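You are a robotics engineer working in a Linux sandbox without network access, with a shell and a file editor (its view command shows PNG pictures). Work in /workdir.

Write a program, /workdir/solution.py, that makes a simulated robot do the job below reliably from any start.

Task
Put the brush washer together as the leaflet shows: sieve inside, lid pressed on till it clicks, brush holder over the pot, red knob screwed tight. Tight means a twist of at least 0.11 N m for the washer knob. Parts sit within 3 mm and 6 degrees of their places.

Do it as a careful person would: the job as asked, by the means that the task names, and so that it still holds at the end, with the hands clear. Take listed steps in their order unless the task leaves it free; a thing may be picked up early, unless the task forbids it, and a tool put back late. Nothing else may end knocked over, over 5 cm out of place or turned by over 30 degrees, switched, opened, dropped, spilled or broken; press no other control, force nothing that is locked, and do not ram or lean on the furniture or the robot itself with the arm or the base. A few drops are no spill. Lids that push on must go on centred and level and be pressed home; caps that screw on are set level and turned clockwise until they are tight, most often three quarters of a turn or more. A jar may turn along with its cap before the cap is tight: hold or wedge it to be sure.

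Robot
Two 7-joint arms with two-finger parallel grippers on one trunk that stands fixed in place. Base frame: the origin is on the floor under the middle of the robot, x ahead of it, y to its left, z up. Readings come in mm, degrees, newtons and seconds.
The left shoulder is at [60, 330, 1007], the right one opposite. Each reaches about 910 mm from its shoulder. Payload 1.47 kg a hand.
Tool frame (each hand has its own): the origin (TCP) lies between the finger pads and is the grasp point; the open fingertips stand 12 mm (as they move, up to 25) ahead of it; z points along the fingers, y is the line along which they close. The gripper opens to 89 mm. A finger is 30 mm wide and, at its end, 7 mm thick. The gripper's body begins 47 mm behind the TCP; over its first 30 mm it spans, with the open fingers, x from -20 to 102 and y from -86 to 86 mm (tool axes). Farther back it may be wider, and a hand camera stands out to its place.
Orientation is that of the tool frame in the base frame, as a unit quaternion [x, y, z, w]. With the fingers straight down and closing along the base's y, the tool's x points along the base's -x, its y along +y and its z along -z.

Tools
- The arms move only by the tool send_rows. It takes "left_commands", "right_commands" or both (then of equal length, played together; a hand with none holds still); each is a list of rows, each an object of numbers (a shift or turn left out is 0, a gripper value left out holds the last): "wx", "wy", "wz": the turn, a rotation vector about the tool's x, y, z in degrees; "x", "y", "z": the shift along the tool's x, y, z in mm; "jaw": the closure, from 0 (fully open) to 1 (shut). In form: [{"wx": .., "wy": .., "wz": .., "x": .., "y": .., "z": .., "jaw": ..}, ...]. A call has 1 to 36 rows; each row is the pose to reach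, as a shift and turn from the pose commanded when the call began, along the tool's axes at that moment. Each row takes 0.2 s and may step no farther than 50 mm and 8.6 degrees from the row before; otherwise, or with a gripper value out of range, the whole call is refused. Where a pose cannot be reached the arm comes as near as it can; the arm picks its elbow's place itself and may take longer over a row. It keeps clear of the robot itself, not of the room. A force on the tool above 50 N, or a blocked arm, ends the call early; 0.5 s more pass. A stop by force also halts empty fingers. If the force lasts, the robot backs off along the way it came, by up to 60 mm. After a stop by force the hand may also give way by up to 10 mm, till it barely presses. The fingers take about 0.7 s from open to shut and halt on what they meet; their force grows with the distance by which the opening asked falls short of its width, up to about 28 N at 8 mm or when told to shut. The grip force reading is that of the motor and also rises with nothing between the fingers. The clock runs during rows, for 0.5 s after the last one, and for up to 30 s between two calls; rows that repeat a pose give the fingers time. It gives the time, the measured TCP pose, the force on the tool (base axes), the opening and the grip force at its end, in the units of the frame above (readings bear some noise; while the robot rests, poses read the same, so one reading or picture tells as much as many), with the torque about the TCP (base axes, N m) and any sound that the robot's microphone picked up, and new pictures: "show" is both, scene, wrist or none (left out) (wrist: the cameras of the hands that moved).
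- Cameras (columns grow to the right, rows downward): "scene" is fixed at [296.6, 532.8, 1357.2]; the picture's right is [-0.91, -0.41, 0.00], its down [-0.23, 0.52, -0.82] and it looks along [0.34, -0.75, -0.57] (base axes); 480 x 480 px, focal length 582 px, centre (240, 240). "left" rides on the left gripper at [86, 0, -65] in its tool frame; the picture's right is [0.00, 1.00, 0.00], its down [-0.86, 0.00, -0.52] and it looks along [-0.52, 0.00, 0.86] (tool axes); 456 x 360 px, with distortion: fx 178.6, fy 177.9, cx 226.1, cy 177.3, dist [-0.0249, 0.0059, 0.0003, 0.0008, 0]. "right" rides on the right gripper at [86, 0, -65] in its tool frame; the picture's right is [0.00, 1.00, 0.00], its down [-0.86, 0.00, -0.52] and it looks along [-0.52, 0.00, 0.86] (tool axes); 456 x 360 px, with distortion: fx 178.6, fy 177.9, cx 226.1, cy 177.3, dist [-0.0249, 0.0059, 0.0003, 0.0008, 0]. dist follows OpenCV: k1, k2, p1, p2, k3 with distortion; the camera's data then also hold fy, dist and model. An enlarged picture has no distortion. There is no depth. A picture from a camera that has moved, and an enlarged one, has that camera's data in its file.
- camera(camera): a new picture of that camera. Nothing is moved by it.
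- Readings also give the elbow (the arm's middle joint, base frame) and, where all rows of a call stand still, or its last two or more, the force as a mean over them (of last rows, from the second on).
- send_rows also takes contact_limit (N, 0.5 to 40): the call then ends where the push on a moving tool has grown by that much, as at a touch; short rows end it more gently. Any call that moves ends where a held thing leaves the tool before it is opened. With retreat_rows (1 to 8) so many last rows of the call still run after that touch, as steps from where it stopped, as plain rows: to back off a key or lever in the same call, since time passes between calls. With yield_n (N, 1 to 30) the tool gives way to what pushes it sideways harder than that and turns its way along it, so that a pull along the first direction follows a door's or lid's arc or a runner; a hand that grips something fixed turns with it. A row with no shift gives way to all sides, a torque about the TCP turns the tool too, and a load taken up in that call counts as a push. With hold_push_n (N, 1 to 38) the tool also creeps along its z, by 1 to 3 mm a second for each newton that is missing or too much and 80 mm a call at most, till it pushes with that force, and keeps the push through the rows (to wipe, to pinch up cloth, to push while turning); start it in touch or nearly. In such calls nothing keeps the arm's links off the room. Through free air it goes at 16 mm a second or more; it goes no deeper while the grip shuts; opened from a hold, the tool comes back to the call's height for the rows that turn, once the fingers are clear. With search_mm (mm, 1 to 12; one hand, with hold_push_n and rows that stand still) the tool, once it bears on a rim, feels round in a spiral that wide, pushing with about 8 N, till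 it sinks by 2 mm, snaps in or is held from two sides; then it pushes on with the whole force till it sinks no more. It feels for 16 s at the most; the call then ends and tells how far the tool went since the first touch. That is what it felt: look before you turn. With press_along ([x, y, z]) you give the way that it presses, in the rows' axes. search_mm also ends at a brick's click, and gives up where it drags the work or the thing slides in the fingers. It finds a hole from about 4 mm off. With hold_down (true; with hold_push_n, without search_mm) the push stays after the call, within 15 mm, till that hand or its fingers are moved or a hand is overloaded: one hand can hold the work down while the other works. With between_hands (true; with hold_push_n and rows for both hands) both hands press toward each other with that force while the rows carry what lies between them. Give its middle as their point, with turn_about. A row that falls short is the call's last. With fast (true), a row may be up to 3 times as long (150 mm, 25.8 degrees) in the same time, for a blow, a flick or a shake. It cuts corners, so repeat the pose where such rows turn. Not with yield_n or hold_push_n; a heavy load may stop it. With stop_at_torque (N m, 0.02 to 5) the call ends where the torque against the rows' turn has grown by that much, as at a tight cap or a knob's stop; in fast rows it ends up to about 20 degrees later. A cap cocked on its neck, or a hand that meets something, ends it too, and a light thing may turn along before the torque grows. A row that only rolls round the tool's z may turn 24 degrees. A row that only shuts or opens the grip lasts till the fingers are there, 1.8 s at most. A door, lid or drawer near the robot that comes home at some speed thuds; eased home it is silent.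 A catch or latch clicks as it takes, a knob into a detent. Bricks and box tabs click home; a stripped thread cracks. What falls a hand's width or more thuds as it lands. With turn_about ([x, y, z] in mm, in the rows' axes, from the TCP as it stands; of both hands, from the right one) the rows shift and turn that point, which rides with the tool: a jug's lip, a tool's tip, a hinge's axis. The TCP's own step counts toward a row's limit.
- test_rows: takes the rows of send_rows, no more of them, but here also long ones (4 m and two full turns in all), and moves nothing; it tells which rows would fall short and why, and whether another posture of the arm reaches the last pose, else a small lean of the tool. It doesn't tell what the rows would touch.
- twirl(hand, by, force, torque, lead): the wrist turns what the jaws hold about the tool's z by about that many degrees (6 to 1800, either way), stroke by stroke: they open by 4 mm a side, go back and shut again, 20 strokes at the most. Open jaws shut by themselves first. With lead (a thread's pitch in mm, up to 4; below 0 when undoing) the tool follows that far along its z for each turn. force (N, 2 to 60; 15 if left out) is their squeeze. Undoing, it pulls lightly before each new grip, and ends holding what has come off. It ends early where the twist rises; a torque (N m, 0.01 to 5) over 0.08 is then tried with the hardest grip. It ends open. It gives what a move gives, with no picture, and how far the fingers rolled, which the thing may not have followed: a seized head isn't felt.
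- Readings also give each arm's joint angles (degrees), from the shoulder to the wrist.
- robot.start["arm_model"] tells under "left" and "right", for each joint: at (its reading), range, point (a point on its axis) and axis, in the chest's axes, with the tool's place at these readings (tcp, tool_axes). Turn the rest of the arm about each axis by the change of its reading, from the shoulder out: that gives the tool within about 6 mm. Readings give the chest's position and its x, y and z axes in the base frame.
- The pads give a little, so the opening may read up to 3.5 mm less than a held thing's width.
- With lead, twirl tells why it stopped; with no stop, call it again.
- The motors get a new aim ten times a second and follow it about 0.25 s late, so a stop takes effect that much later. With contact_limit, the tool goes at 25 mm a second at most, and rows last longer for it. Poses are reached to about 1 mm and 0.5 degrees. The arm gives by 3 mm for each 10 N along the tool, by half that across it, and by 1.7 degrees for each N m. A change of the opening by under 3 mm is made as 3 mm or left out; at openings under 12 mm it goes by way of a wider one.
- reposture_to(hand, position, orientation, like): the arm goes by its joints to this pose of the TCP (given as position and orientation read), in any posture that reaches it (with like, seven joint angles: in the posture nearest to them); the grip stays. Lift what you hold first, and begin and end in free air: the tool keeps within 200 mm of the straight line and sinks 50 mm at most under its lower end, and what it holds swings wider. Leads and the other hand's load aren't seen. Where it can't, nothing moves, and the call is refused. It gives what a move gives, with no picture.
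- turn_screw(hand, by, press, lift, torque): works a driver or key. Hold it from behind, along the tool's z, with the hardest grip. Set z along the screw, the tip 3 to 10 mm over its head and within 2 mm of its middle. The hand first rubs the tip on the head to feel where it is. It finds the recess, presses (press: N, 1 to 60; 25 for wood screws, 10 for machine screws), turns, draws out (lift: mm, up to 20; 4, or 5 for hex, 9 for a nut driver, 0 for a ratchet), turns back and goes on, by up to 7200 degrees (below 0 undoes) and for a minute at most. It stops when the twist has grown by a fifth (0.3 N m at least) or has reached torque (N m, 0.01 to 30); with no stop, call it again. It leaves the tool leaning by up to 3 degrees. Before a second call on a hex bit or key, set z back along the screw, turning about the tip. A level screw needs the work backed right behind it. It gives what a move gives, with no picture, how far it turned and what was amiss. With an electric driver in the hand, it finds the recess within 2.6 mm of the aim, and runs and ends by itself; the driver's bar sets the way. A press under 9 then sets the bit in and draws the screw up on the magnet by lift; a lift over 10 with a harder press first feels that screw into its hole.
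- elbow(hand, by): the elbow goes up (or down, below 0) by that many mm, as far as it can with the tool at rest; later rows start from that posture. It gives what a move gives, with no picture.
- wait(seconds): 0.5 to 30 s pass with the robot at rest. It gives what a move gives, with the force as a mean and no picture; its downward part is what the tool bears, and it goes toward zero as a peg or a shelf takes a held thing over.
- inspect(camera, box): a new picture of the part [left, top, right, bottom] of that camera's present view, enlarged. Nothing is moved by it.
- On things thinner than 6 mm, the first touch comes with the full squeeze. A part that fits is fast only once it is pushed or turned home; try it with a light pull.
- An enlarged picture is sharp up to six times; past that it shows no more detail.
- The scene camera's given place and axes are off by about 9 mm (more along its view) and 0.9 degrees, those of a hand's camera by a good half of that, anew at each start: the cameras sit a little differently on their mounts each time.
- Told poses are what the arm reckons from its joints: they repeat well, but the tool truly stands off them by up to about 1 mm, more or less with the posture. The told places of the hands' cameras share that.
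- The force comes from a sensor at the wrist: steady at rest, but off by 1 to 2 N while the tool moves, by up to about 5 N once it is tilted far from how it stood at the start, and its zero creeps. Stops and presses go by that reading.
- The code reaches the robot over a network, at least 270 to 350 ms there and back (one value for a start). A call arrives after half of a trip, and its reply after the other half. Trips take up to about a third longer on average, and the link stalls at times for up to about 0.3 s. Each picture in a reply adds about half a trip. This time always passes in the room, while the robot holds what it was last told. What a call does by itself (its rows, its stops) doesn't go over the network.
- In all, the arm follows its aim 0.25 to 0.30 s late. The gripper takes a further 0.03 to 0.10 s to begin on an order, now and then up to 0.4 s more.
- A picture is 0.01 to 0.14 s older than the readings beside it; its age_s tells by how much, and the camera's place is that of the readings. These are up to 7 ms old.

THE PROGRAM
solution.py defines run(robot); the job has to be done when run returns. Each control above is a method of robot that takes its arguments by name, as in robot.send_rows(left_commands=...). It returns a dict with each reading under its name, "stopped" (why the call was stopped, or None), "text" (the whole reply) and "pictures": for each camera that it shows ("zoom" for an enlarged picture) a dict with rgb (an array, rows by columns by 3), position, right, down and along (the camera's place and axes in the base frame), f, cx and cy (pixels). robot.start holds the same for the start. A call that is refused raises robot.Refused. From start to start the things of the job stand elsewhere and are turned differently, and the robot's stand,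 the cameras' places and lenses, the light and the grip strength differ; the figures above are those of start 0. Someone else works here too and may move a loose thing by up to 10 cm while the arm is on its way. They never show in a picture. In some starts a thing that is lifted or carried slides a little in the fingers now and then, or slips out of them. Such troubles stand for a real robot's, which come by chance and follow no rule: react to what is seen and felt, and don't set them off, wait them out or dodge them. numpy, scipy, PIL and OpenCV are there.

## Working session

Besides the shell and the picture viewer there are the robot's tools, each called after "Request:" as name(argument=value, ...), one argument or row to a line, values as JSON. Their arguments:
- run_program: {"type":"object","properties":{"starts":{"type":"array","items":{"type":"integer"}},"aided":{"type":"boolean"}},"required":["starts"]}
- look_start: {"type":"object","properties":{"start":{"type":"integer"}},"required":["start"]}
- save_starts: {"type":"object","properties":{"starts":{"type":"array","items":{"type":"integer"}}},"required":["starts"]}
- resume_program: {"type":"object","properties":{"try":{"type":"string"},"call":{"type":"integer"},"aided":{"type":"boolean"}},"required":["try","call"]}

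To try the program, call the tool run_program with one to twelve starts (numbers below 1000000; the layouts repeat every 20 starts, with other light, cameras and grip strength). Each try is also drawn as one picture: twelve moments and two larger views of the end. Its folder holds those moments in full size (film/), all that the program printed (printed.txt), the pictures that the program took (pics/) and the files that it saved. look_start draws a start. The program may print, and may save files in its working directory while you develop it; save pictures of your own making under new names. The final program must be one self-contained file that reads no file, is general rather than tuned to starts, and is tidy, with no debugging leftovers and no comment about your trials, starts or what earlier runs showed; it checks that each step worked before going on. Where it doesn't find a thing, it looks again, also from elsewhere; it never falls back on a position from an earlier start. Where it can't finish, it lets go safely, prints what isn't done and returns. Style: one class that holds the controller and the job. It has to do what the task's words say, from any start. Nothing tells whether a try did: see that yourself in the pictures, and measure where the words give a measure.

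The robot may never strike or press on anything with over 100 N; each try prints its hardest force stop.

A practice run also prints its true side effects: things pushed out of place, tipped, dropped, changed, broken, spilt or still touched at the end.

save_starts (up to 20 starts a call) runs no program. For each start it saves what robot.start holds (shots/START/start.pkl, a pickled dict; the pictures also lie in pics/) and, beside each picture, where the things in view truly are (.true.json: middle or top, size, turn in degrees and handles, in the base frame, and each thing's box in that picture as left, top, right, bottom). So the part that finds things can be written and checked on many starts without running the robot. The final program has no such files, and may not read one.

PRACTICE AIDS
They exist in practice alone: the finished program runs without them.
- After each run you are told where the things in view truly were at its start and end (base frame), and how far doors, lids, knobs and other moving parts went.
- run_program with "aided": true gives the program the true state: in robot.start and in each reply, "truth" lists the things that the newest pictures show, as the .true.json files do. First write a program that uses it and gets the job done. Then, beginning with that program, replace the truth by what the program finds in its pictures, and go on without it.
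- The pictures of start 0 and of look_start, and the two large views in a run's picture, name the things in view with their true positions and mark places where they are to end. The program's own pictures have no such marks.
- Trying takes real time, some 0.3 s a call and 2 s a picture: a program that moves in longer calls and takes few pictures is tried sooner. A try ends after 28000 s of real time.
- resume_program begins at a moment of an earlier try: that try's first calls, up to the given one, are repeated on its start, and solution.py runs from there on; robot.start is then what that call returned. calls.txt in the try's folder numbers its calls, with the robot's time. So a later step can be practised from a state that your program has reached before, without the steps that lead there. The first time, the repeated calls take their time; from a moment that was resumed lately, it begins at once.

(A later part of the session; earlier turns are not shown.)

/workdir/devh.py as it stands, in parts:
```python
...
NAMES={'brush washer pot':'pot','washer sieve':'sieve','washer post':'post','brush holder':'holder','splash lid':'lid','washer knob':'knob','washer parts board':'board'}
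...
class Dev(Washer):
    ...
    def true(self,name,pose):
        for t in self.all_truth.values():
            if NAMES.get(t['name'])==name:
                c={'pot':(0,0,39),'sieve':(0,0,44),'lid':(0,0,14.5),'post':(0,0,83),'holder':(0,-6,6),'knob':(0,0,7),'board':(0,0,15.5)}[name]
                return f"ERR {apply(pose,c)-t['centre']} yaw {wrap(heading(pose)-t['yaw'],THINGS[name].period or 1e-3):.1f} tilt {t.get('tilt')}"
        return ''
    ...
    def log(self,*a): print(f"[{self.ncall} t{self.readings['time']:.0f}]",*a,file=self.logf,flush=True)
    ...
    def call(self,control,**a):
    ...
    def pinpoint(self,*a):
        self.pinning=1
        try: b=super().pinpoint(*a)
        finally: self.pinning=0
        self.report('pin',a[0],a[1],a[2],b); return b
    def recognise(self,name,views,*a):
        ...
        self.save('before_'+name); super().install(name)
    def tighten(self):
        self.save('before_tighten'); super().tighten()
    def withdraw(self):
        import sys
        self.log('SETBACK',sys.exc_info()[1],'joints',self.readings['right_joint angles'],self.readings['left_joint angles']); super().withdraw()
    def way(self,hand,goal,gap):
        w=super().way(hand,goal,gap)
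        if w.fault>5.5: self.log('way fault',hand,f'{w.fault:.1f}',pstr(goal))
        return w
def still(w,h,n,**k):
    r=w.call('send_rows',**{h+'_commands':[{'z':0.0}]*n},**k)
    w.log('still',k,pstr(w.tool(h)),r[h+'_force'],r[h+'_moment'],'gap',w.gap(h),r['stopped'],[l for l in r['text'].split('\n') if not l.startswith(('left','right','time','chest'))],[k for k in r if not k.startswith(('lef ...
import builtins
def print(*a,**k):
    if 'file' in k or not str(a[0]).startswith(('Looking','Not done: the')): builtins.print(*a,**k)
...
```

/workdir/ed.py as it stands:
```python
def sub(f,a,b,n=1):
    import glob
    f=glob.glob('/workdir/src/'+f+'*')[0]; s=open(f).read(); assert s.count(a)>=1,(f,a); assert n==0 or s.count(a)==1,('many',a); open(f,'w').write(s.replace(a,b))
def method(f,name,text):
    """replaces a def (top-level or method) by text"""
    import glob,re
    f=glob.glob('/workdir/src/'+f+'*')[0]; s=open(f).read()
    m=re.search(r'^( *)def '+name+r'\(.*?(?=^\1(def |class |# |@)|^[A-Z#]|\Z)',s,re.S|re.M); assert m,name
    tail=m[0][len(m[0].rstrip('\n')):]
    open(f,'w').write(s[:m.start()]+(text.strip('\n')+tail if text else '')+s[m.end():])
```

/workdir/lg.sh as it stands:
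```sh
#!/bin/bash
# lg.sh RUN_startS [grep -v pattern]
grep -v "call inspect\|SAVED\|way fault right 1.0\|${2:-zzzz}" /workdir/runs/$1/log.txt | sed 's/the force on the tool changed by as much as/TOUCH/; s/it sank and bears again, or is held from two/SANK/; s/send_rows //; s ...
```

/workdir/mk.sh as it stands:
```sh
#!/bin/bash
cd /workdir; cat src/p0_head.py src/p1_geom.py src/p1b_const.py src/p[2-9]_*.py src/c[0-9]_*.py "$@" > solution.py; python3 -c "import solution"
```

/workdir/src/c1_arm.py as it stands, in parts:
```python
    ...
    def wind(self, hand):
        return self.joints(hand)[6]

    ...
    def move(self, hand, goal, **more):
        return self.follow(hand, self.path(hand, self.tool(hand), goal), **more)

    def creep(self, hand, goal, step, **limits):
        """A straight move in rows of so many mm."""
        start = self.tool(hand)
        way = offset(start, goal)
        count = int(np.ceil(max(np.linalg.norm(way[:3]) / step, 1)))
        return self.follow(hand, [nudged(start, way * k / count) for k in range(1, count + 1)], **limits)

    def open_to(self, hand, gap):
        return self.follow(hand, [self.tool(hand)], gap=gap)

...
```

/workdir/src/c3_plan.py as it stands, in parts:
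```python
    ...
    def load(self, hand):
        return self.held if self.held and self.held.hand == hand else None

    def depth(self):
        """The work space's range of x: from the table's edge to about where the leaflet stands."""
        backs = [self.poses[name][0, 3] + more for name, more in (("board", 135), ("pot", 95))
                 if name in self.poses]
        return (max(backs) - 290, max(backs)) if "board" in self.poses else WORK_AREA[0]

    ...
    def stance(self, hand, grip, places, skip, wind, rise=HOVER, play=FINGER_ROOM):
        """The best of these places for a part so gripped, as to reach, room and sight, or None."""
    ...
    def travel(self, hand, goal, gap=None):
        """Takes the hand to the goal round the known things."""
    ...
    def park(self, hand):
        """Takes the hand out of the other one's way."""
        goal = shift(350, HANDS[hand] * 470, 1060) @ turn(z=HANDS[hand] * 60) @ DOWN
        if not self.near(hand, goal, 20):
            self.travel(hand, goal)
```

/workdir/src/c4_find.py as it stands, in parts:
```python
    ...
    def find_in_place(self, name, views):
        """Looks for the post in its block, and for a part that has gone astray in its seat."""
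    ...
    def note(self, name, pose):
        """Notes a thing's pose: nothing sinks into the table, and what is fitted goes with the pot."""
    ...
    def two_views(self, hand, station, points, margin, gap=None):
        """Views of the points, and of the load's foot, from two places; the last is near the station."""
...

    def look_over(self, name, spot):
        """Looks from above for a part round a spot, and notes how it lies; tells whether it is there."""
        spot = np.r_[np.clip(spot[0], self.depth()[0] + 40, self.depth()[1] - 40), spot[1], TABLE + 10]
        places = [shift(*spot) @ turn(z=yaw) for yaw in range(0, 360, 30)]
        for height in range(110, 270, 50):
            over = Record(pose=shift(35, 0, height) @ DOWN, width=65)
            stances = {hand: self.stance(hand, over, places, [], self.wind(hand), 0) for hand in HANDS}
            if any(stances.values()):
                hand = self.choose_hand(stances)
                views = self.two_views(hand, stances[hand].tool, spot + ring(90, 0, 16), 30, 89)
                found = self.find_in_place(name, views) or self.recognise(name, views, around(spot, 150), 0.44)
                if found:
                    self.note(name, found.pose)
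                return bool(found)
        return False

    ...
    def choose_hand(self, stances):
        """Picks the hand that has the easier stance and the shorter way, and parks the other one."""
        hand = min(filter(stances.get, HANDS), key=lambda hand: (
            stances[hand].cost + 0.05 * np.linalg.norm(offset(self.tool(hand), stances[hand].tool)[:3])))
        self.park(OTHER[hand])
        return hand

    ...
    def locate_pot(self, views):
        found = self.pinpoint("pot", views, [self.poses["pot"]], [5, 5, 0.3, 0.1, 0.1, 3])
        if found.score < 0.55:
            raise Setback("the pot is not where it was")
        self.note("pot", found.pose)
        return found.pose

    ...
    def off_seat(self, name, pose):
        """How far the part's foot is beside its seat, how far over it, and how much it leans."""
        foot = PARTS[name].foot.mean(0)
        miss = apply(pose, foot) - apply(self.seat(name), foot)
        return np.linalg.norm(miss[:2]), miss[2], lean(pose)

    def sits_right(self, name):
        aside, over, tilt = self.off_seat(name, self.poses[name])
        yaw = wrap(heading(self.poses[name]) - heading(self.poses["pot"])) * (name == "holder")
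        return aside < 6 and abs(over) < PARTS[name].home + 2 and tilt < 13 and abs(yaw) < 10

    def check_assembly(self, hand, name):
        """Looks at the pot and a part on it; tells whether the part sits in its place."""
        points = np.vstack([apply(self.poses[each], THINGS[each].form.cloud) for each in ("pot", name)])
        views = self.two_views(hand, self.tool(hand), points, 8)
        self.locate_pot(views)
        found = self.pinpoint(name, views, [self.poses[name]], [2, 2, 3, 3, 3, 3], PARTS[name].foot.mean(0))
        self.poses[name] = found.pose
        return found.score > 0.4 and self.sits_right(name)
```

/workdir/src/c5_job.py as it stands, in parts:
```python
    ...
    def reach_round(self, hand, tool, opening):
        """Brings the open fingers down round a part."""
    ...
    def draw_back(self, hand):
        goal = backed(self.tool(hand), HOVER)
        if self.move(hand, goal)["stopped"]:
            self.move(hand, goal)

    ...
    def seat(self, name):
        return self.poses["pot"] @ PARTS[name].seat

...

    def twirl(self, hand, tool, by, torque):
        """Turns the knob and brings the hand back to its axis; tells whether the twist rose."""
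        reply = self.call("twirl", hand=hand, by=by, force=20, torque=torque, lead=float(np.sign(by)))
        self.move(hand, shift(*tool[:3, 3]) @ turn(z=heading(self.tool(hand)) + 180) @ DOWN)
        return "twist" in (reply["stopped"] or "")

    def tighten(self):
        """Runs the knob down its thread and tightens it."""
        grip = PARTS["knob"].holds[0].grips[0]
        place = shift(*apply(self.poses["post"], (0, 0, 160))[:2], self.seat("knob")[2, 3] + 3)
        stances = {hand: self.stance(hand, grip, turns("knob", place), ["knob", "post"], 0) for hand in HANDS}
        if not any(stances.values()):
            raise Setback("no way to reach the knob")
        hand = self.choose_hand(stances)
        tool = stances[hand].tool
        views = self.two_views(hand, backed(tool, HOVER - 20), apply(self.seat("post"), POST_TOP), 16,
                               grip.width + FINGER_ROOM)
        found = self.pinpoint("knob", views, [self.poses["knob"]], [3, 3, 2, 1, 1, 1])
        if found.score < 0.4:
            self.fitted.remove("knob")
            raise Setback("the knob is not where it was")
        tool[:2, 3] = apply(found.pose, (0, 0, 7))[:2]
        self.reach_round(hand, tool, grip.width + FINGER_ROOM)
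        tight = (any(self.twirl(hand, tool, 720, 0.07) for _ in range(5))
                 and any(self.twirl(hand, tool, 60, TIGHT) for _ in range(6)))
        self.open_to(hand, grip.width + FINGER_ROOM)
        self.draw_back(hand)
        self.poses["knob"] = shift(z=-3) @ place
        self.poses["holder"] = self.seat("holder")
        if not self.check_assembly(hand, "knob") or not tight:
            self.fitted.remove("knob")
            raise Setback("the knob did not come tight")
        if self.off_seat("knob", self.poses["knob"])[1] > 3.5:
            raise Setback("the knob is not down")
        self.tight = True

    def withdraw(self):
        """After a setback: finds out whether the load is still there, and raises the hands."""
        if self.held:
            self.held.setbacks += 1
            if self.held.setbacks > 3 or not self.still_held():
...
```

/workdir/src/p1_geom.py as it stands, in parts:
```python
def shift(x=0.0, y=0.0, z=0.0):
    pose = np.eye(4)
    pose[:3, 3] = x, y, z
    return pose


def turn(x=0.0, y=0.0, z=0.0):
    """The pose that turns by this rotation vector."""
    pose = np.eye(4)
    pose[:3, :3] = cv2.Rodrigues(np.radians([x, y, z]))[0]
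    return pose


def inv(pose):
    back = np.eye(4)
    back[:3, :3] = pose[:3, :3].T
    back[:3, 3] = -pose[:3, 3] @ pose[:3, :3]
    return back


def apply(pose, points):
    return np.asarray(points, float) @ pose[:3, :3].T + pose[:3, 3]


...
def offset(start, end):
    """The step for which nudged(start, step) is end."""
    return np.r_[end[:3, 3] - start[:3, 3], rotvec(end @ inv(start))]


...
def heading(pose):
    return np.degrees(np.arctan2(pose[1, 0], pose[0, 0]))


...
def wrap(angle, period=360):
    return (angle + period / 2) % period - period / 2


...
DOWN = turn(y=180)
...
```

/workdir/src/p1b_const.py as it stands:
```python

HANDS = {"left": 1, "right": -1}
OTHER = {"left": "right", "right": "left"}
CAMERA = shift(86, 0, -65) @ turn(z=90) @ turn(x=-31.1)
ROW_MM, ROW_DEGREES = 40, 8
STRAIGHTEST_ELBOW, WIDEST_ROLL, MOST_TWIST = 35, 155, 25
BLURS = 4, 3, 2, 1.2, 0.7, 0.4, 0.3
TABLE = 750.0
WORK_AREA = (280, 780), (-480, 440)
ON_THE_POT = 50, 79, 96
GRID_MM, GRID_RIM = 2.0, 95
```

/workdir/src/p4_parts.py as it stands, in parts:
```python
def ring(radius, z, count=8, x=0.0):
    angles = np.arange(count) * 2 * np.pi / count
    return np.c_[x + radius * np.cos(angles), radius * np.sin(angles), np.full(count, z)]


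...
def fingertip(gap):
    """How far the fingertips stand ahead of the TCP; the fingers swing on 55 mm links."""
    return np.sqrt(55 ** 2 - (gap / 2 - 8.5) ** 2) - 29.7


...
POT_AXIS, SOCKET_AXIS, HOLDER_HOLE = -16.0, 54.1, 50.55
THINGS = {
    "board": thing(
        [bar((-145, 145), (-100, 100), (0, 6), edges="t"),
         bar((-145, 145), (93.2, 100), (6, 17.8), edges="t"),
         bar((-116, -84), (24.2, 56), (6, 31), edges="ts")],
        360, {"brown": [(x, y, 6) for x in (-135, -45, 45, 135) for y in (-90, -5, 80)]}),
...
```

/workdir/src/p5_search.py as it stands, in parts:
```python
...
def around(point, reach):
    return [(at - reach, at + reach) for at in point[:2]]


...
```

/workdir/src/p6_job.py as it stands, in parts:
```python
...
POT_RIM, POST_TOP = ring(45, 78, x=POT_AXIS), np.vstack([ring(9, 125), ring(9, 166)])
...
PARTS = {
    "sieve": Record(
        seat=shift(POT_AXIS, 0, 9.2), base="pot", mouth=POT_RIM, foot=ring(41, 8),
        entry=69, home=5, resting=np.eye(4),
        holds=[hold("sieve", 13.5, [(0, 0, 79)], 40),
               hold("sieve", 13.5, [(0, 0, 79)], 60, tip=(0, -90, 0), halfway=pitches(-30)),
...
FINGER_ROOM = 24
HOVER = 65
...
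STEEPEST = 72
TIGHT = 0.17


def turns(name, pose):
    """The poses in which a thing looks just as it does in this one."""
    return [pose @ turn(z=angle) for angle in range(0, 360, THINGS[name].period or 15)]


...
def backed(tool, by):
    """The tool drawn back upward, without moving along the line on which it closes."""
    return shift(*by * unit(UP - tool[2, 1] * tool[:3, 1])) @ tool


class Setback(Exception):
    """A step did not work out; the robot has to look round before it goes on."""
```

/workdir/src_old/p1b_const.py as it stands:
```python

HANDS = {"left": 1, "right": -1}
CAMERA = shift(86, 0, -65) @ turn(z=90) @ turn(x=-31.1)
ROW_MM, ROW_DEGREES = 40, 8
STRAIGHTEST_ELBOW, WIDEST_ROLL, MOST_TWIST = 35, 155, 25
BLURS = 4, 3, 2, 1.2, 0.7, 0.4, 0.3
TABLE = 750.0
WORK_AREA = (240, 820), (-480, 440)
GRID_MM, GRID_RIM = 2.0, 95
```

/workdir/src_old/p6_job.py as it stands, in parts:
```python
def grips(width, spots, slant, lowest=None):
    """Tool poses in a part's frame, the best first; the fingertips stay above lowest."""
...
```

Request:
resume_program(
  try="036_start147",
  call=149,
  aided=true,
)

```text
start 147: the program ran to its end; ended at 532 s after 46 calls; force stops 0; side effects: none; picture: runs/037_start147/film.png
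truly, at the start (base frame, mm): brush washer pot middle [483.0, -277.0, 789.0], turned -150.0 degrees; washer sieve middle [516.0, 33.0, 800.0], turned -91.0 degrees; washer post middle [520.0, 121.0, 839.0], turned -91.0 degrees; brush holder middle [415.0, 84.0, 762.0], turned -91.0 degrees; splash lid middle [440.0, -69.0, 770.0], turned -91.0 degrees; washer knob middle [469.0, 107.0, 763.0], turned -65.0 degrees; washer parts board middle [477.0, 22.0, 765.0], turned -91.0 degrees; brush washer leaflet middle [716.0, -250.0, 883.0], turned -94.0 degrees; wide 26 mm flat paintbrush middle [644.0, 130.0, 756.0], turned 87.0 degrees
truly, at the end (base frame, mm): brush washer pot middle [483.0, -277.0, 789.0], turned -150.0 degrees; washer sieve middle [497.0, -268.0, 803.0], turned -122.0 degrees; washer post middle [437.0, -303.0, 841.0], turned -60.0 degrees; brush holder middle [480.0, -276.0, 903.0], turned -154.0 degrees; splash lid middle [497.0, -269.0, 832.0], turned -107.0 degrees; washer knob middle [438.0, -303.0, 917.0], turned 132.0 degrees; brush washer leaflet middle [716.0, -250.0, 883.0], turned -94.0 degrees; washer parts board middle [477.0, 22.0, 765.0], turned -91.0 degrees; jar lid middle [660.0, 625.0, 809.0], turned -16.0 degrees; ochre paint jar middle [660.0, 625.0, 781.0], turned -16.0 degrees
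truly, parts that move: water mister trigger turns from 0 (shut) to 20 (open) degrees: -0 at the start, -0 to -0 on the way, -0 at the end
```

```bash
cd /workdir && ls -d runs/037*; W=230 ./lg.sh $(ls runs | grep ^037) | sed "s/[',]//g; s/\.0//g" | cut -c1-170
```

```text
runs/037_start147
[153 t280] pin knob f36 score 0.78 n218 436.8-303.9916.8 y59.8 l4.2 moved [-0.3 -0.3 0.6 0.9 0.6 -0.1] ERR [-0.94 -0.41 0.79] yaw -0 tilt 1
[157 t313] call twirl right [fingers rolled: 240 strokes: 3] F [0.5 0.2 -0.7] at 436.5-303.9940 y-0.1 l178.9 gap 38.3
[159 t314] call camera right [taken] F None at 437.1-303.2940.8 y-0.2 l179.8 gap 38.3
[159 t314] TRUTH [(pot [483 -277 789] -150 0) (post [436 -303 841] -62 0) (holder [478 -274 898] -152 7) (knob [437 -303 922] -95 0)]
[160 t333] call twirl right [fingers rolled: 240 strokes: 3] F [0.5 0.2 -0.8] at 436.9-303.1940.1 y-60.3 l179.5 gap 38.3
[162 t334] call camera right [taken] F None at 436.9-303.2940 y-60.1 l179.7 gap 38.3
[162 t334] TRUTH [(pot [483 -277 789] -150 0) (post [437 -303 841] -61 1) (holder [478 -273 898] -151 7) (knob [437 -303 922] 27 1)]
[163 t353] call twirl right [fingers rolled: 240 strokes: 3] F [0.7 0.2 -0.6] at 436.5-303.2939.3 y-120.4 l179.7 gap 38.3
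[165 t354] call camera right [taken] F None at 436.3-303.2940.4 y-120.4 l179.7 gap 38.9
[165 t354] TRUTH [(pot [483 -277 789] -150 0) (post [436 -303 841] -62 0) (holder [478 -275 899] -152 7) (knob [437 -303 921] 147 0)]
[166 t382] call twirl right [fingers rolled: 240 strokes: 3] F [0.4 0.7 -0.5] at 435.4-303.4940.3 y-0.5 l179.6 gap 38.9
[168 t382] call camera right [taken] F None at 437.3-303.5940.2 y-0.5 l179.6 gap 38.9
[168 t382] TRUTH [(pot [483 -277 789] -150 0) (post [437 -303 841] -60 1) (holder [478 -273 898] -150 7) (knob [438 -303 920] -89 1)]
[169 t401] call twirl right [fingers rolled: 240 strokes: 3] F [0.9 0.4 -0.2] at 436.3-303.5939.4 y-60.4 l179.3 gap 38.9
[171 t402] call camera right [taken] F None at 437.7-303.5940.6 y-60.4 l179.7 gap 38.9
[171 t402] TRUTH [(pot [483 -277 789] -150 0) (post [437 -303 841] -60 1) (holder [478 -272 898] -150 7) (knob [438 -302 920] 34 1)]
[172 t422] call twirl right [fingers rolled: 240 strokes: 3] F [0.3 0.3 -0.1] at 436.4-302.8940.1 y-120.7 l179.6 gap 38.9
[174 t423] call camera right [taken] F None at 437.1-303.5940.1 y-120.7 l179.6 gap 38.9
[174 t423] TRUTH [(pot [483 -277 789] -150 0) (post [436 -303 841] -62 0) (holder [478 -274 898] -152 7) (knob [436 -303 919] 154 0)]
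[175 t449] call twirl right [fingers rolled: 240 strokes: 3] F [1.1 0.3 -0.6] at 436.8-303939.4 y-0.6 l179.6 gap 38.9
[177 t450] call camera right [taken] F None at 436.7-303.1940.5 y-0.6 l179.7 gap 38.9
[177 t450] TRUTH [(pot [483 -277 789] -150 0) (post [436 -303 841] -62 0) (holder [478 -274 899] -152 6) (knob [437 -303 918] -82 0)]
[178 t469] call twirl right [fingers rolled: 240 strokes: 3] F [1 0.3 -0.1] at 436.2-303.1939.4 y-60.9 l179.9 gap 38.3
[180 t470] call camera right [taken] F None at 437.5-302.9940.7 y-60.9 l179.9 gap 38.9
[180 t470] TRUTH [(pot [483 -277 789] -150 0) (post [436 -303 841] -62 0) (holder [479 -275 901] -154 3) (knob [437 -303 918] 38 0)]
[181 t490] call twirl right [fingers rolled: 240 strokes: 3] F [1.1 0.3 -0.5] at 436.2-303.1939.7 y-120.9 l179.7 gap 38.3
[183 t491] call camera right [taken] F None at 437.2-303940.5 y-120.9 l179.7 gap 38.3
[183 t491] TRUTH [(pot [483 -277 789] -150 0) (post [436 -303 841] -63 0) (holder [480 -278 904] -157 0) (knob [436 -303 917] 162 0)]
[184 t504] call twirl right TWIST [fingers rolled: 11 strokes: 2] F [0.9 0.4 -0.4] at 436.9-303.5940.5 y-139 l179.7 gap 38.3
[186 t505] call camera right [taken] F None at 436.9-303.5940.5 y-139 l179.7 gap 38.3
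[186 t505] TRUTH [(pot [483 -277 789] -150 0) (post [437 -303 841] -59 0) (holder [479 -275 904] -154 1) (knob [437 -303 917] 144 0)]
[187 t524] call twirl right TWIST [fingers rolled: 1 strokes: 2] F [1 0.4 -0.4] at 436.7-303.5940.6 y-104.3 l179.7 gap 38.9
[189 t525] call camera right [taken] F None at 436.7-303.5940.6 y-104.3 l179.7 gap 38.9
[189 t525] TRUTH [(pot [483 -277 789] -150 0) (post [437 -303 841] -60 1) (holder [480 -276 903] -154 1) (knob [438 -303 917] 132 1)]
[195 t531] pin pot f37 score 0.86 n424 482.5-277750 y-150.3 l0 moved [ 0.1 -0. 0. 0. -0. -0.1] ERR [-0.52 03 02] yaw -0.3 tilt 0
[195 t531] pin knob f38 score 0.88 n223 437.3-303.9910.4 y-0.2 l4.5 moved [ 1.4 -1.2 0.4 -4.3 1.3 -0. ] ERR [-0.53 -0.35 0.38] yaw -0 tilt 1
[195 t531] ASSEMBLY knob True [1.79 0.4 4.48]
```

```bash
cd /workdir && ls runs | tail -3 && ls runs/037_start147 | grep -v "^[fd][0-9]" && tail -3 runs/037_start147/calls.txt && grep SAVED runs/037_start147/log.txt && wc -l src/*.py | tail -1 && grep -n "SAG" src/*.py | cut -c1-120
```

```text
036_start146
036_start147
037_start147
calls.txt
film
film.png
log.txt
pics
printed.txt
solution.py
state_after.pkl
state_before_tighten.pkl
193 529.7 s inspect
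194 531.2 s send_rows
195 531.5 s inspect
[149 t276] SAVED before_tighten
[195 t531] SAVED after
 1674 total
src/c3_plan.py:149:        vias[1:-1, 2, 3] += SAG
src/c4_find.py:128:        rooms = self.room(hand, shift(z=-SAG * bool(self.held)) @ poses, opening, load=self.load(hand
src/p6_job.py:69:SAG = 14
```

```bash
cd /workdir && python3 - <<'EOF'
import json,glob
T=json.load(open(sorted(glob.glob('shots/0/pics/*scene.true.json'))[0])); T=T if isinstance(T,list) else T.get('things',T)
print([ (t['name'],t['size']) for t in T if 'holder' in t['name']])
EOF
cat > e10.py <<'EOF'
RESUME='/workdir/runs/037_start147/state_after.pkl'
class X(Dev):
    def tt(self,hand):
        self.call('camera',camera=hand)
        self.log('TRUTH',[(NAMES[t['name']],t['centre'],t['yaw'],t['tilt']) for t in self.seen_truth if NAMES.get(t['name']) in('holder','knob','pot','post')])
    def twirl(self,hand,tool,by,torque):
        r=super().twirl(hand,tool,by,torque); self.tt(hand); return r
    def square(self):
        grip=Record(pose=shift(z=fingertip(30)-3)@DOWN,width=30)
        def places(): return [self.seat('holder')@shift(-35,-6.1)@turn(z=yaw)@turn(y=tilt) for yaw in (0,180) for tilt in (0,15,-15)]
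        stances={h:self.stance(h,grip,places(),['holder'],self.wind(h)) for h in HANDS}
        hand=self.choose_hand(stances); local=inv(self.poses['pot'])@stances[hand].tool
        pts=np.vstack([apply(self.poses[e],THINGS[e].form.cloud) for e in('pot','holder')])
        views=self.two_views(hand,backed(stances[hand].tool,HOVER-20),pts,8,60)
        self.locate_pot(views)
        f=self.pinpoint('holder',views,[self.poses['holder']],[1,1,1,1,1,4],(HOLDER_HOLE,0,0))
        self.log('YAW',wrap(heading(f.pose)-heading(self.poses['pot'])))
        tool=self.poses['pot']@local
        self.reach_round(hand,tool,60); self.tt(hand)
        for g in 45,40,36,33,30:
            self.open_to(hand,g); r=still(self,hand,3); self.tt(hand)
        self.open_to(hand,60); self.tt(hand); self.draw_back(hand)
        views=self.two_views(hand,backed(stances[hand].tool,HOVER-20),pts,8,60)
        self.locate_pot(views)
        f=self.pinpoint('holder',views,[self.poses['holder']],[1,1,1,1,1,4],(HOLDER_HOLE,0,0))
        self.log('YAW',wrap(heading(f.pose)-heading(self.poses['pot'])))
def run(robot):
    w=X(robot)
    try: w.square(); w.tighten()
    except Exception: traceback.print_exc(); w.log('CRASH',traceback.format_exc())
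EOF
./mk.sh devh.py e10.py
```

```text
[('brush holder', [123.0, 30.0, 12.0])]
```

Request:
resume_program(
  try="037_start147",
  call=195,
  aided=true,
)

```text
start 147: the program ran to its end; ended at 620 s after 49 calls; force stops 0; side effects: none; picture: runs/038_start147/film.png
truly, at the start (base frame, mm): brush washer pot middle [483.0, -277.0, 789.0], turned -150.0 degrees; washer sieve middle [516.0, 33.0, 800.0], turned -91.0 degrees; washer post middle [520.0, 121.0, 839.0], turned -91.0 degrees; brush holder middle [415.0, 84.0, 762.0], turned -91.0 degrees; splash lid middle [440.0, -69.0, 770.0], turned -91.0 degrees; washer knob middle [469.0, 107.0, 763.0], turned -65.0 degrees; washer parts board middle [477.0, 22.0, 765.0], turned -91.0 degrees; brush washer leaflet middle [716.0, -250.0, 883.0], turned -94.0 degrees; wide 26 mm flat paintbrush middle [644.0, 130.0, 756.0], turned 87.0 degrees
truly, at the end (base frame, mm): brush washer pot middle [483.0, -276.0, 789.0], turned -151.0 degrees; washer sieve middle [497.0, -268.0, 803.0], turned -122.0 degrees; washer post middle [436.0, -303.0, 841.0], turned -62.0 degrees; brush holder middle [480.0, -276.0, 904.0], turned -156.0 degrees; splash lid middle [497.0, -268.0, 832.0], turned -107.0 degrees; washer knob middle [437.0, -302.0, 917.0], turned 123.0 degrees; brush washer leaflet middle [716.0, -250.0, 883.0], turned -94.0 degrees; washer parts board middle [477.0, 22.0, 765.0], turned -91.0 degrees; jar lid middle [660.0, 625.0, 809.0], turned -16.0 degrees; ochre paint jar middle [660.0, 625.0, 781.0], turned -16.0 degrees
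```

```bash
cd /workdir && W=230 ./lg.sh $(ls runs | grep ^038) "call camera" | sed "s/[',]//g; s/\.0 / /g; s/\.0\]/]/g" | cut -c1-165
```

```text
[199 t538] pin pot f39 score 0.88 n166 484.3-276.5750.2 y-150.2 l0 moved [ 1.8 0.4 0.2 -0. 0. 0. ] ERR [1.32 0.48 0.16] yaw -0.2 tilt 0
[199 t538] pin holder f40 score 0.88 n151 483.8-280.8898.3 y-154.1 l0.2 moved [ 2.6 -2.5 0.3 -0.2 -0.1 -3.9] ERR [1.16 0.59 1.27] yaw -0.1 tilt 1
[199 t538] YAW -3.8867970219420727
[203 t545] TRUTH [(pot [483 -277 789] -150 0) (post [437 -303 841] -60 1) (holder [480 -276 903] -154 1) (knob [438 -303 917] 132 1)]
[205 t548] still {} 513.8-252.8919.4 y30.3 l165.2 [1.8 -0.6 -0.9] [0.08 0.31 -0.03] gap 44.9 None [] [stopped text truth pictures]
[206 t548] TRUTH [(pot [483 -277 789] -150 0) (post [437 -303 841] -60 1) (holder [480 -276 903] -154 1) (knob [438 -303 917] 132 1)]
[208 t552] still {} 513.8-252.9919.4 y30.3 l165.2 [1.9 -0.7 -0.9] [0.09 0.33 -0.04] gap 39.9 None [] [stopped text truth pictures]
[209 t552] TRUTH [(pot [483 -277 789] -150 0) (post [436 -303 841] -60 1) (holder [479 -274 903] -154 1) (knob [437 -302 917] 133 1)]
[211 t555] still {} 513.8-252.9919.4 y30.3 l165.2 [2 -0.8 -0.8] [0.09 0.34 -0.04] gap 36 None [] [stopped text truth pictures]
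[212 t555] TRUTH [(pot [483 -277 789] -150 0) (post [436 -303 841] -59 0) (holder [478 -274 904] -153 0) (knob [436 -302 917] 134 0)]
[214 t559] still {} 513.8-252.9919.4 y30.3 l165.2 [2 -1.3 -0.7] [0.11 0.33 -0.05] gap 32.7 None [] [stopped text truth pictures]
[215 t559] TRUTH [(pot [483 -277 789] -150 0) (post [436 -303 841] -58 0) (holder [478 -274 904] -152 0) (knob [436 -303 917] 135 0)]
[217 t563] still {} 514.0-253.0919.6 y30.2 l165.2 [2.5 -1.5 -0.3] [0.11 0.3 -0.06] gap 30.7 None [] [stopped text truth pictures]
[218 t563] TRUTH [(pot [483 -277 789] -150 0) (post [436 -303 841] -57 0) (holder [477 -274 904] -151 0) (knob [436 -303 917] 135 0)]
[220 t565] TRUTH [(pot [483 -277 789] -150 0) (post [436 -303 841] -58 0) (holder [478 -274 904] -152 0) (knob [436 -303 917] 134 0)]
[225 t570] pin pot f41 score 0.91 n187 483.6-276.2750 y-150.3 l0 moved [-0.7 0.3 -0. -0. 0. -0. ] ERR [ 0.57 0.77 -0.04] yaw -0.3 tilt 0
[225 t570] pin holder f42 score 0.91 n134 479.9-279.7897.5 y-152.1 l0.6 moved [-0.6 -1.7 -0.5 0. 0.6 -1.9] ERR [-0.81 -0.39 -0.43] yaw -0.1 tilt 0
[225 t570] YAW -1.8524940669491627
[229 t578] pin knob f43 score 0.79 n216 435.3-304.6910 y-0.2 l4 moved [-3.1 -1.4 -0.4 0.7 0.4 -0. ] ERR [-0.46 -1.12 -0.05] yaw 0 tilt 0
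[233 t597] call twirl right TWIST [fingers rolled: 1 strokes: 2] F [1.1 -0.3 -0.6] at 435.5-304.1940.2 y-131.2 l179.6 gap 38.3
[235 t598] TRUTH [(pot [483 -277 789] -150 0) (post [437 -303 841] -60 1) (holder [480 -275 903] -154 1) (knob [438 -303 917] 127 1)]
[236 t611] call twirl right TWIST [fingers rolled: 1 strokes: 2] F [0.8 -0.1 -0.5] at 434.7-304.4940 y-136.9 l179.8 gap 38.3
[238 t612] TRUTH [(pot [483 -276 789] -151 0) (post [436 -303 841] -62 0) (holder [480 -276 904] -156 0) (knob [437 -302 917] 123 0)]
[244 t619] pin pot f44 score 0.88 n459 482.2-276.7750.1 y-150.7 l0 moved [-1.3 -0.4 0.1 -0. 0. -0.4] ERR [-0.75 -0.68 0.07] yaw 0.3 tilt 0
[244 t619] pin knob f45 score 0.89 n223 435.8-303.5910.4 y-0.5 l4.4 moved [ 0.3 -1.4 0.4 -3.5 2.8 0. ] ERR [-0.83 -1.05 0.41] yaw -0 tilt 0
[244 t619] ASSEMBLY knob True [0.82 0.43 4.44]
```

```bash
cd /workdir && python3 - <<'EOF'
from ed import *
sub('p6','TIGHT = 0.17\n','SNUG, TIGHT = 0.07, 0.17\nPOST_PLAY = 3.5\n')
method('c4','choose_hand','''
    def choose_stance(self, grip, places, skip, rise=HOVER):
        """The hand with the easier stance and the shorter way, and its tool pose; parks the other one."""
        stances = {hand: self.stance(hand, grip, places, skip, self.wind(hand), rise) for hand in HANDS}
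        if not any(stances.values()):
            raise Setback("neither hand reaches the place")
        hand = min(filter(stances.get, HANDS), key=lambda hand: (
            stances[hand].cost + 0.05 * np.linalg.norm(offset(self.tool(hand), stances[hand].tool)[:3])))
        self.park(OTHER[hand])
        return hand, stances[hand].tool
''')
method('c4','look_over','''
    def look_over(self, name, spot):
        """Looks from above for a part round a spot, and notes how it lies; tells whether it is there."""
        spot = np.r_[np.clip(spot[0], self.depth()[0] + 40, self.depth()[1] - 40), spot[1], TABLE + 10]
        places = [shift(*spot) @ turn(z=yaw) for yaw in range(0, 360, 30)]
        for height in range(110, 270, 50):
            over = Record(pose=shift(35, 0, height) @ DOWN, width=65)
            if any(self.stance(hand, over, places, [], self.wind(hand), 0) for hand in HANDS):
                views = self.two_views(*self.choose_stance(over, places, [], 0), spot + ring(90, 0, 16), 30, 89)
                found = self.find_in_place(name, views) or self.recognise(name, views, around(spot, 150), 0.44)
                if found:
                    self.note(name, found.pose)
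                return bool(found)
        return False
''')
method('c5','twirl','''
    def twirl(self, hand, tool, by, torque):
        """Turns the knob and brings the hand back to its axis; tells whether the twist rose."""
        reply = self.call("twirl", hand=hand, by=by, force=20, torque=torque, lead=1.0)
        self.move(hand, shift(*tool[:3, 3]) @ turn(z=heading(self.tool(hand)) + 180) @ DOWN)
        return "twist" in (reply["stopped"] or "")

    def screw_down(self, tight):
        """Runs the knob down its thread, and then either tightens it or eases it off a little."""
        grip = PARTS["knob"].holds[0].grips[0]
        opening = grip.width + FINGER_ROOM
        place = shift(*apply(self.poses["post"], (0, 0, 160))[:2], self.seat("knob")[2, 3])
        hand, tool = self.choose_stance(grip, turns("knob", shift(z=3) @ place), ["knob", "post"])
        views = self.two_views(hand, backed(tool, HOVER - 20), apply(self.seat("post"), POST_TOP), 16, opening)
        found = self.pinpoint("knob", views, [self.poses["knob"]], [3, 3, 2, 1, 1, 1])
        if found.score < 0.4:
            self.fitted.remove("knob")
            raise Setback("the knob is not where it was")
        tool[:2, 3] = apply(found.pose, (0, 0, 7))[:2]
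        self.reach_round(hand, tool, opening)
        bites = any(self.twirl(hand, tool, 720, SNUG) for _ in range(5))
        if bites and tight:
            bites = any(self.twirl(hand, tool, 60, TIGHT) for _ in range(6))
        elif bites:
            self.open_to(hand, grip.width - 5)
            self.move(hand, self.tool(hand) @ turn(z=-60))
        self.open_to(hand, opening)
        self.draw_back(hand)
        self.poses.update(knob=place, holder=self.seat("holder"))
        if not self.check_assembly(hand, "knob") or not bites:
            self.fitted.remove("knob")
            raise Setback("the knob did not come tight")
        if self.off_seat("knob", self.poses["knob"])[1] > 3.5:
            raise Setback("the knob is not down")

    def holder_yaw(self):
        return wrap(heading(self.poses["holder"]) - heading(self.poses["pot"]))

    def swing_holder(self, yaws):
        """Takes the holder's free end loosely between the fingers and swings it to these yaws."""
        grip = Record(pose=shift(z=fingertip(30) - 3) @ DOWN, width=30)
        places = [self.seat("holder") @ shift(-35, -6.1) @ turn(z=flip) @ turn(y=tilt)
                  for flip in (0, 180) for tilt in (0, 15, -15)]
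        hand, tool = self.choose_stance(grip, places, ["holder"])
        arm = inv(self.seat("post")) @ tool
        self.travel(hand, backed(tool, HOVER - 20), 60)
        if not self.check_assembly(hand, "holder"):
            raise Setback("the holder is not where it was")
        self.reach_round(hand, self.seat("post") @ turn(z=self.holder_yaw()) @ arm, 60)
        self.open_to(hand, grip.width + 0.5)
        for yaw in yaws:
            self.creep(hand, self.seat("post") @ turn(z=yaw) @ arm, 1.5, contact_limit=6)
        self.open_to(hand, 60)
        self.draw_back(hand)
        self.poses["holder"] = self.seat("holder")
        if not self.check_assembly(hand, "holder") or abs(self.holder_yaw()) > 2.5:
            raise Setback("the holder does not point over the pot")
''')
method('c5','tighten','''
    def tighten(self):
        """Tightens the knob with the holder straight.

        On its way down the knob drags the holder round. So it is eased off once, and the holder is
        swung to both ends of the post's play in its socket, which squares it to the post.
        """
        self.screw_down(tight=False)
        self.swing_holder([-POST_PLAY, POST_PLAY + 0.5, 0])
        self.screw_down(tight=True)
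        self.tight = True
        self.swing_holder([0])
''')
sub('c4','''        yaw = wrap(heading(self.poses[name]) - heading(self.poses["pot"])) * (name == "holder")
        return aside < 6 and abs(over) < PARTS[name].home + 2 and tilt < 13 and abs(yaw) < 10''','''        return (aside < 6 and abs(over) < PARTS[name].home + 2 and tilt < 13
                and (name != "holder" or abs(self.holder_yaw()) < 18))''')
sub('c4','''        found = self.pinpoint(name, views, [self.poses[name]], [2, 2, 3, 3, 3, 3], PARTS[name].foot.mean(0))
''','''        pivot = PARTS[name].foot.mean(0)
        guesses = [self.poses[name] @ shift(*pivot) @ turn(z=yaw) @ shift(*-pivot)
                   for yaw in ((0, -5, 5, -10, 10) if name == "holder" else [0])]
        found = self.pinpoint(name, views, guesses, [2, 2, 3, 3, 3, 3], pivot)
''')
EOF
grep -n "choose_hand" src/*.py devh.py; cat > e10.py <<'EOF'
RESUME='/workdir/runs/036_start147/state_before_tighten.pkl'
class X(Dev):
    def check_assembly(self,hand,name):
        r=super().check_assembly(hand,name)
        T={NAMES.get(t['name']):t for t in self.all_truth.values()}; p=T['pot']; P=shift(*p['centre'][:2],750)@turn(z=p['yaw'])
        self.log('YAWS',name,'post %.0f holder %.0f knob %.0f pot %.0f'%(wrap(T['post']['yaw']-p['yaw'],90),wrap(T['holder']['yaw']-p['yaw']),wrap(T['knob']['yaw']-T['post']['yaw']),p['yaw']),'centre off',apply(inv(P),T['holder']['centre'])-(3.55,-6,154),'seen %.1f'%self.holder_yaw())
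        return r
def run(robot):
    w=X(robot)
    try: w.tighten()
    except Exception: traceback.print_exc(); w.log('CRASH',traceback.format_exc())
EOF
./mk.sh devh.py e10.py
```

```text
(no output)
```

Request:
resume_program(
  try="036_start147",
  call=149,
  aided=true,
)

```text
start 147: the program ran to its end; ended at 573 s after 74 calls; force stops 0; side effects: none; picture: runs/039_start147/film.png
truly, at the start (base frame, mm): brush washer pot middle [483.0, -277.0, 789.0], turned -150.0 degrees; washer sieve middle [516.0, 33.0, 800.0], turned -91.0 degrees; washer post middle [520.0, 121.0, 839.0], turned -91.0 degrees; brush holder middle [415.0, 84.0, 762.0], turned -91.0 degrees; splash lid middle [440.0, -69.0, 770.0], turned -91.0 degrees; washer knob middle [469.0, 107.0, 763.0], turned -65.0 degrees; washer parts board middle [477.0, 22.0, 765.0], turned -91.0 degrees; brush washer leaflet middle [716.0, -250.0, 883.0], turned -94.0 degrees; wide 26 mm flat paintbrush middle [644.0, 130.0, 756.0], turned 87.0 degrees
truly, at the end (base frame, mm): brush washer pot middle [483.0, -277.0, 789.0], turned -150.0 degrees; washer sieve middle [497.0, -268.0, 803.0], turned -122.0 degrees; washer post middle [437.0, -303.0, 841.0], turned -61.0 degrees; brush holder middle [478.0, -273.0, 903.0], turned -150.0 degrees; splash lid middle [497.0, -269.0, 832.0], turned -107.0 degrees; washer knob middle [438.0, -303.0, 917.0], turned 127.0 degrees; brush washer leaflet middle [716.0, -250.0, 883.0], turned -94.0 degrees; washer parts board middle [477.0, 22.0, 765.0], turned -91.0 degrees; jar lid middle [660.0, 625.0, 809.0], turned -16.0 degrees; ochre paint jar middle [660.0, 625.0, 781.0], turned -16.0 degrees
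```

```bash
cd /workdir && W=230 ./lg.sh $(ls runs | grep ^039) "call camera\|pin pot" | sed "s/[',]//g; s/\.0 / /g; s/\.0\]/]/g" | cut -c1-165
```

```text
[153 t280] pin knob f36 score 0.79 n216 436.6-303.8916.4 y59.8 l4.2 moved [-0.5 -0.2 0.2 0.9 0.6 -0.1] ERR [-1.13 -0.37 0.38] yaw 0 tilt 1
[157 t336] call twirl right [fingers rolled: 720 strokes: 5] F [0.7 0.4 -0.4] at 435.3-302.3939.3 y-120.3 l178.8 gap 38.3
[159 t387] call twirl right [fingers rolled: 720 strokes: 5] F [0.3 0.7 -0.2] at 436.1-302.8937.8 y-120.3 l179.3 gap 38.9
[161 t437] call twirl right [fingers rolled: 720 strokes: 5] F [0.7 0.4 -0.5] at 435.7-302.2938.7 y-119.7 l179.9 gap 38.9
[163 t451] call twirl right TWIST [fingers rolled: 10 strokes: 2] F [0.8 0.9 -0.3] at 436.6-302.5940.7 y-135.4 l179.6 gap 38.3
[172 t462] pin knob f38 score 0.89 n223 436.6-304.0910.1 y-0.2 l4.4 moved [ 0.7 -0.8 0.1 -4.4 -0.4 -0. ] ERR [-0.4 -0.46 0.05] yaw 0 tilt 0
[172 t462] ASSEMBLY knob True [1.17 0.07 4.38]
[172 t462] YAWS knob post 1 holder 0 knob -98 pot -150 centre off [-0.85 -1.33 -1. ] seen 0.0
[177 t471] pin holder f40 score 0.78 n151 481.1-276.7897.8 y-150.3 l1.7 moved [-0.4 1. -0.2 1. 1.4 -0.2] ERR [1.27 0.36 0.92] yaw -0.3 tilt 1
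[177 t471] ASSEMBLY holder True [1.3 0.36 1.68]
[177 t471] YAWS holder post 1 holder 0 knob -98 pot -150 centre off [-0.85 -1.33 -1. ] seen -0.2
[190 t492] pin holder f42 score 0.80 n142 481.6-277.7898.3 y-149.9 l1.8 moved [ 0.6 0.1 0.3 -0. 1.8 0.4] ERR [0.78 0.46 1.4 ] yaw 0.1 tilt 1
[190 t492] ASSEMBLY holder True [0.81 1.72 1.82]
[190 t492] YAWS holder post -1 holder 0 knob -97 pot -150 centre off [-1.22 0.04 -1. ] seen 0.4
[194 t500] pin knob f43 score 0.79 n223 437.0-305.0910.7 y-0.3 l4.7 moved [-1.2 -2.4 0.6 -0.1 1.9 -0.1] ERR [-0.78 -1.43 0.64] yaw -0 tilt 1
[198 t529] call twirl right TWIST [fingers rolled: 43 strokes: 3] F [0.9 0.3 -0.3] at 436.8-303.6940.2 y-1.5 l179.5 gap 38.3
[200 t542] call twirl right TWIST [fingers rolled: 1 strokes: 2] F [0.8 0.5 -0.7] at 437.3-303.6940.1 y-11.4 l179.7 gap 38.3
[207 t549] pin knob f45 score 0.92 n222 438.1-303.1910.3 y-0.2 l3.9 moved [ 1.1 -0.9 0.3 -3.7 -1.1 -0. ] ERR [-0.05 0.31 0.26] yaw -0 tilt 1
[207 t549] ASSEMBLY knob True [1.56 0.28 3.9 ]
[207 t549] YAWS knob post -1 holder 0 knob -172 pot -150 centre off [-1.22 0.04 -1. ] seen 0.0
[212 t556] pin holder f47 score 0.76 n156 482.5-276.8898.5 y-150.4 l1.7 moved [ 1.5 1.2 0.5 1.6 0.6 -0.1] ERR [1.58 1.23 1.7 ] yaw -0.4 tilt 1
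[212 t556] ASSEMBLY holder True [1.97 0.31 1.72]
[212 t556] YAWS holder post -1 holder 0 knob -172 pot -150 centre off [-1.22 0.04 -1. ] seen -0.1
[223 t572] pin holder f49 score 0.81 n144 482.1-277.3898.9 y-150.4 l1.3 moved [ 0.8 0.2 0.9 0.1 1.3 -0.1] ERR [1.28 0.91 1.98] yaw -0.4 tilt 1
[223 t572] ASSEMBLY holder True [0.85 1.88 1.34]
[223 t572] YAWS holder post -1 holder 0 knob -172 pot -150 centre off [-1.22 0.04 -1. ] seen -0.1
```

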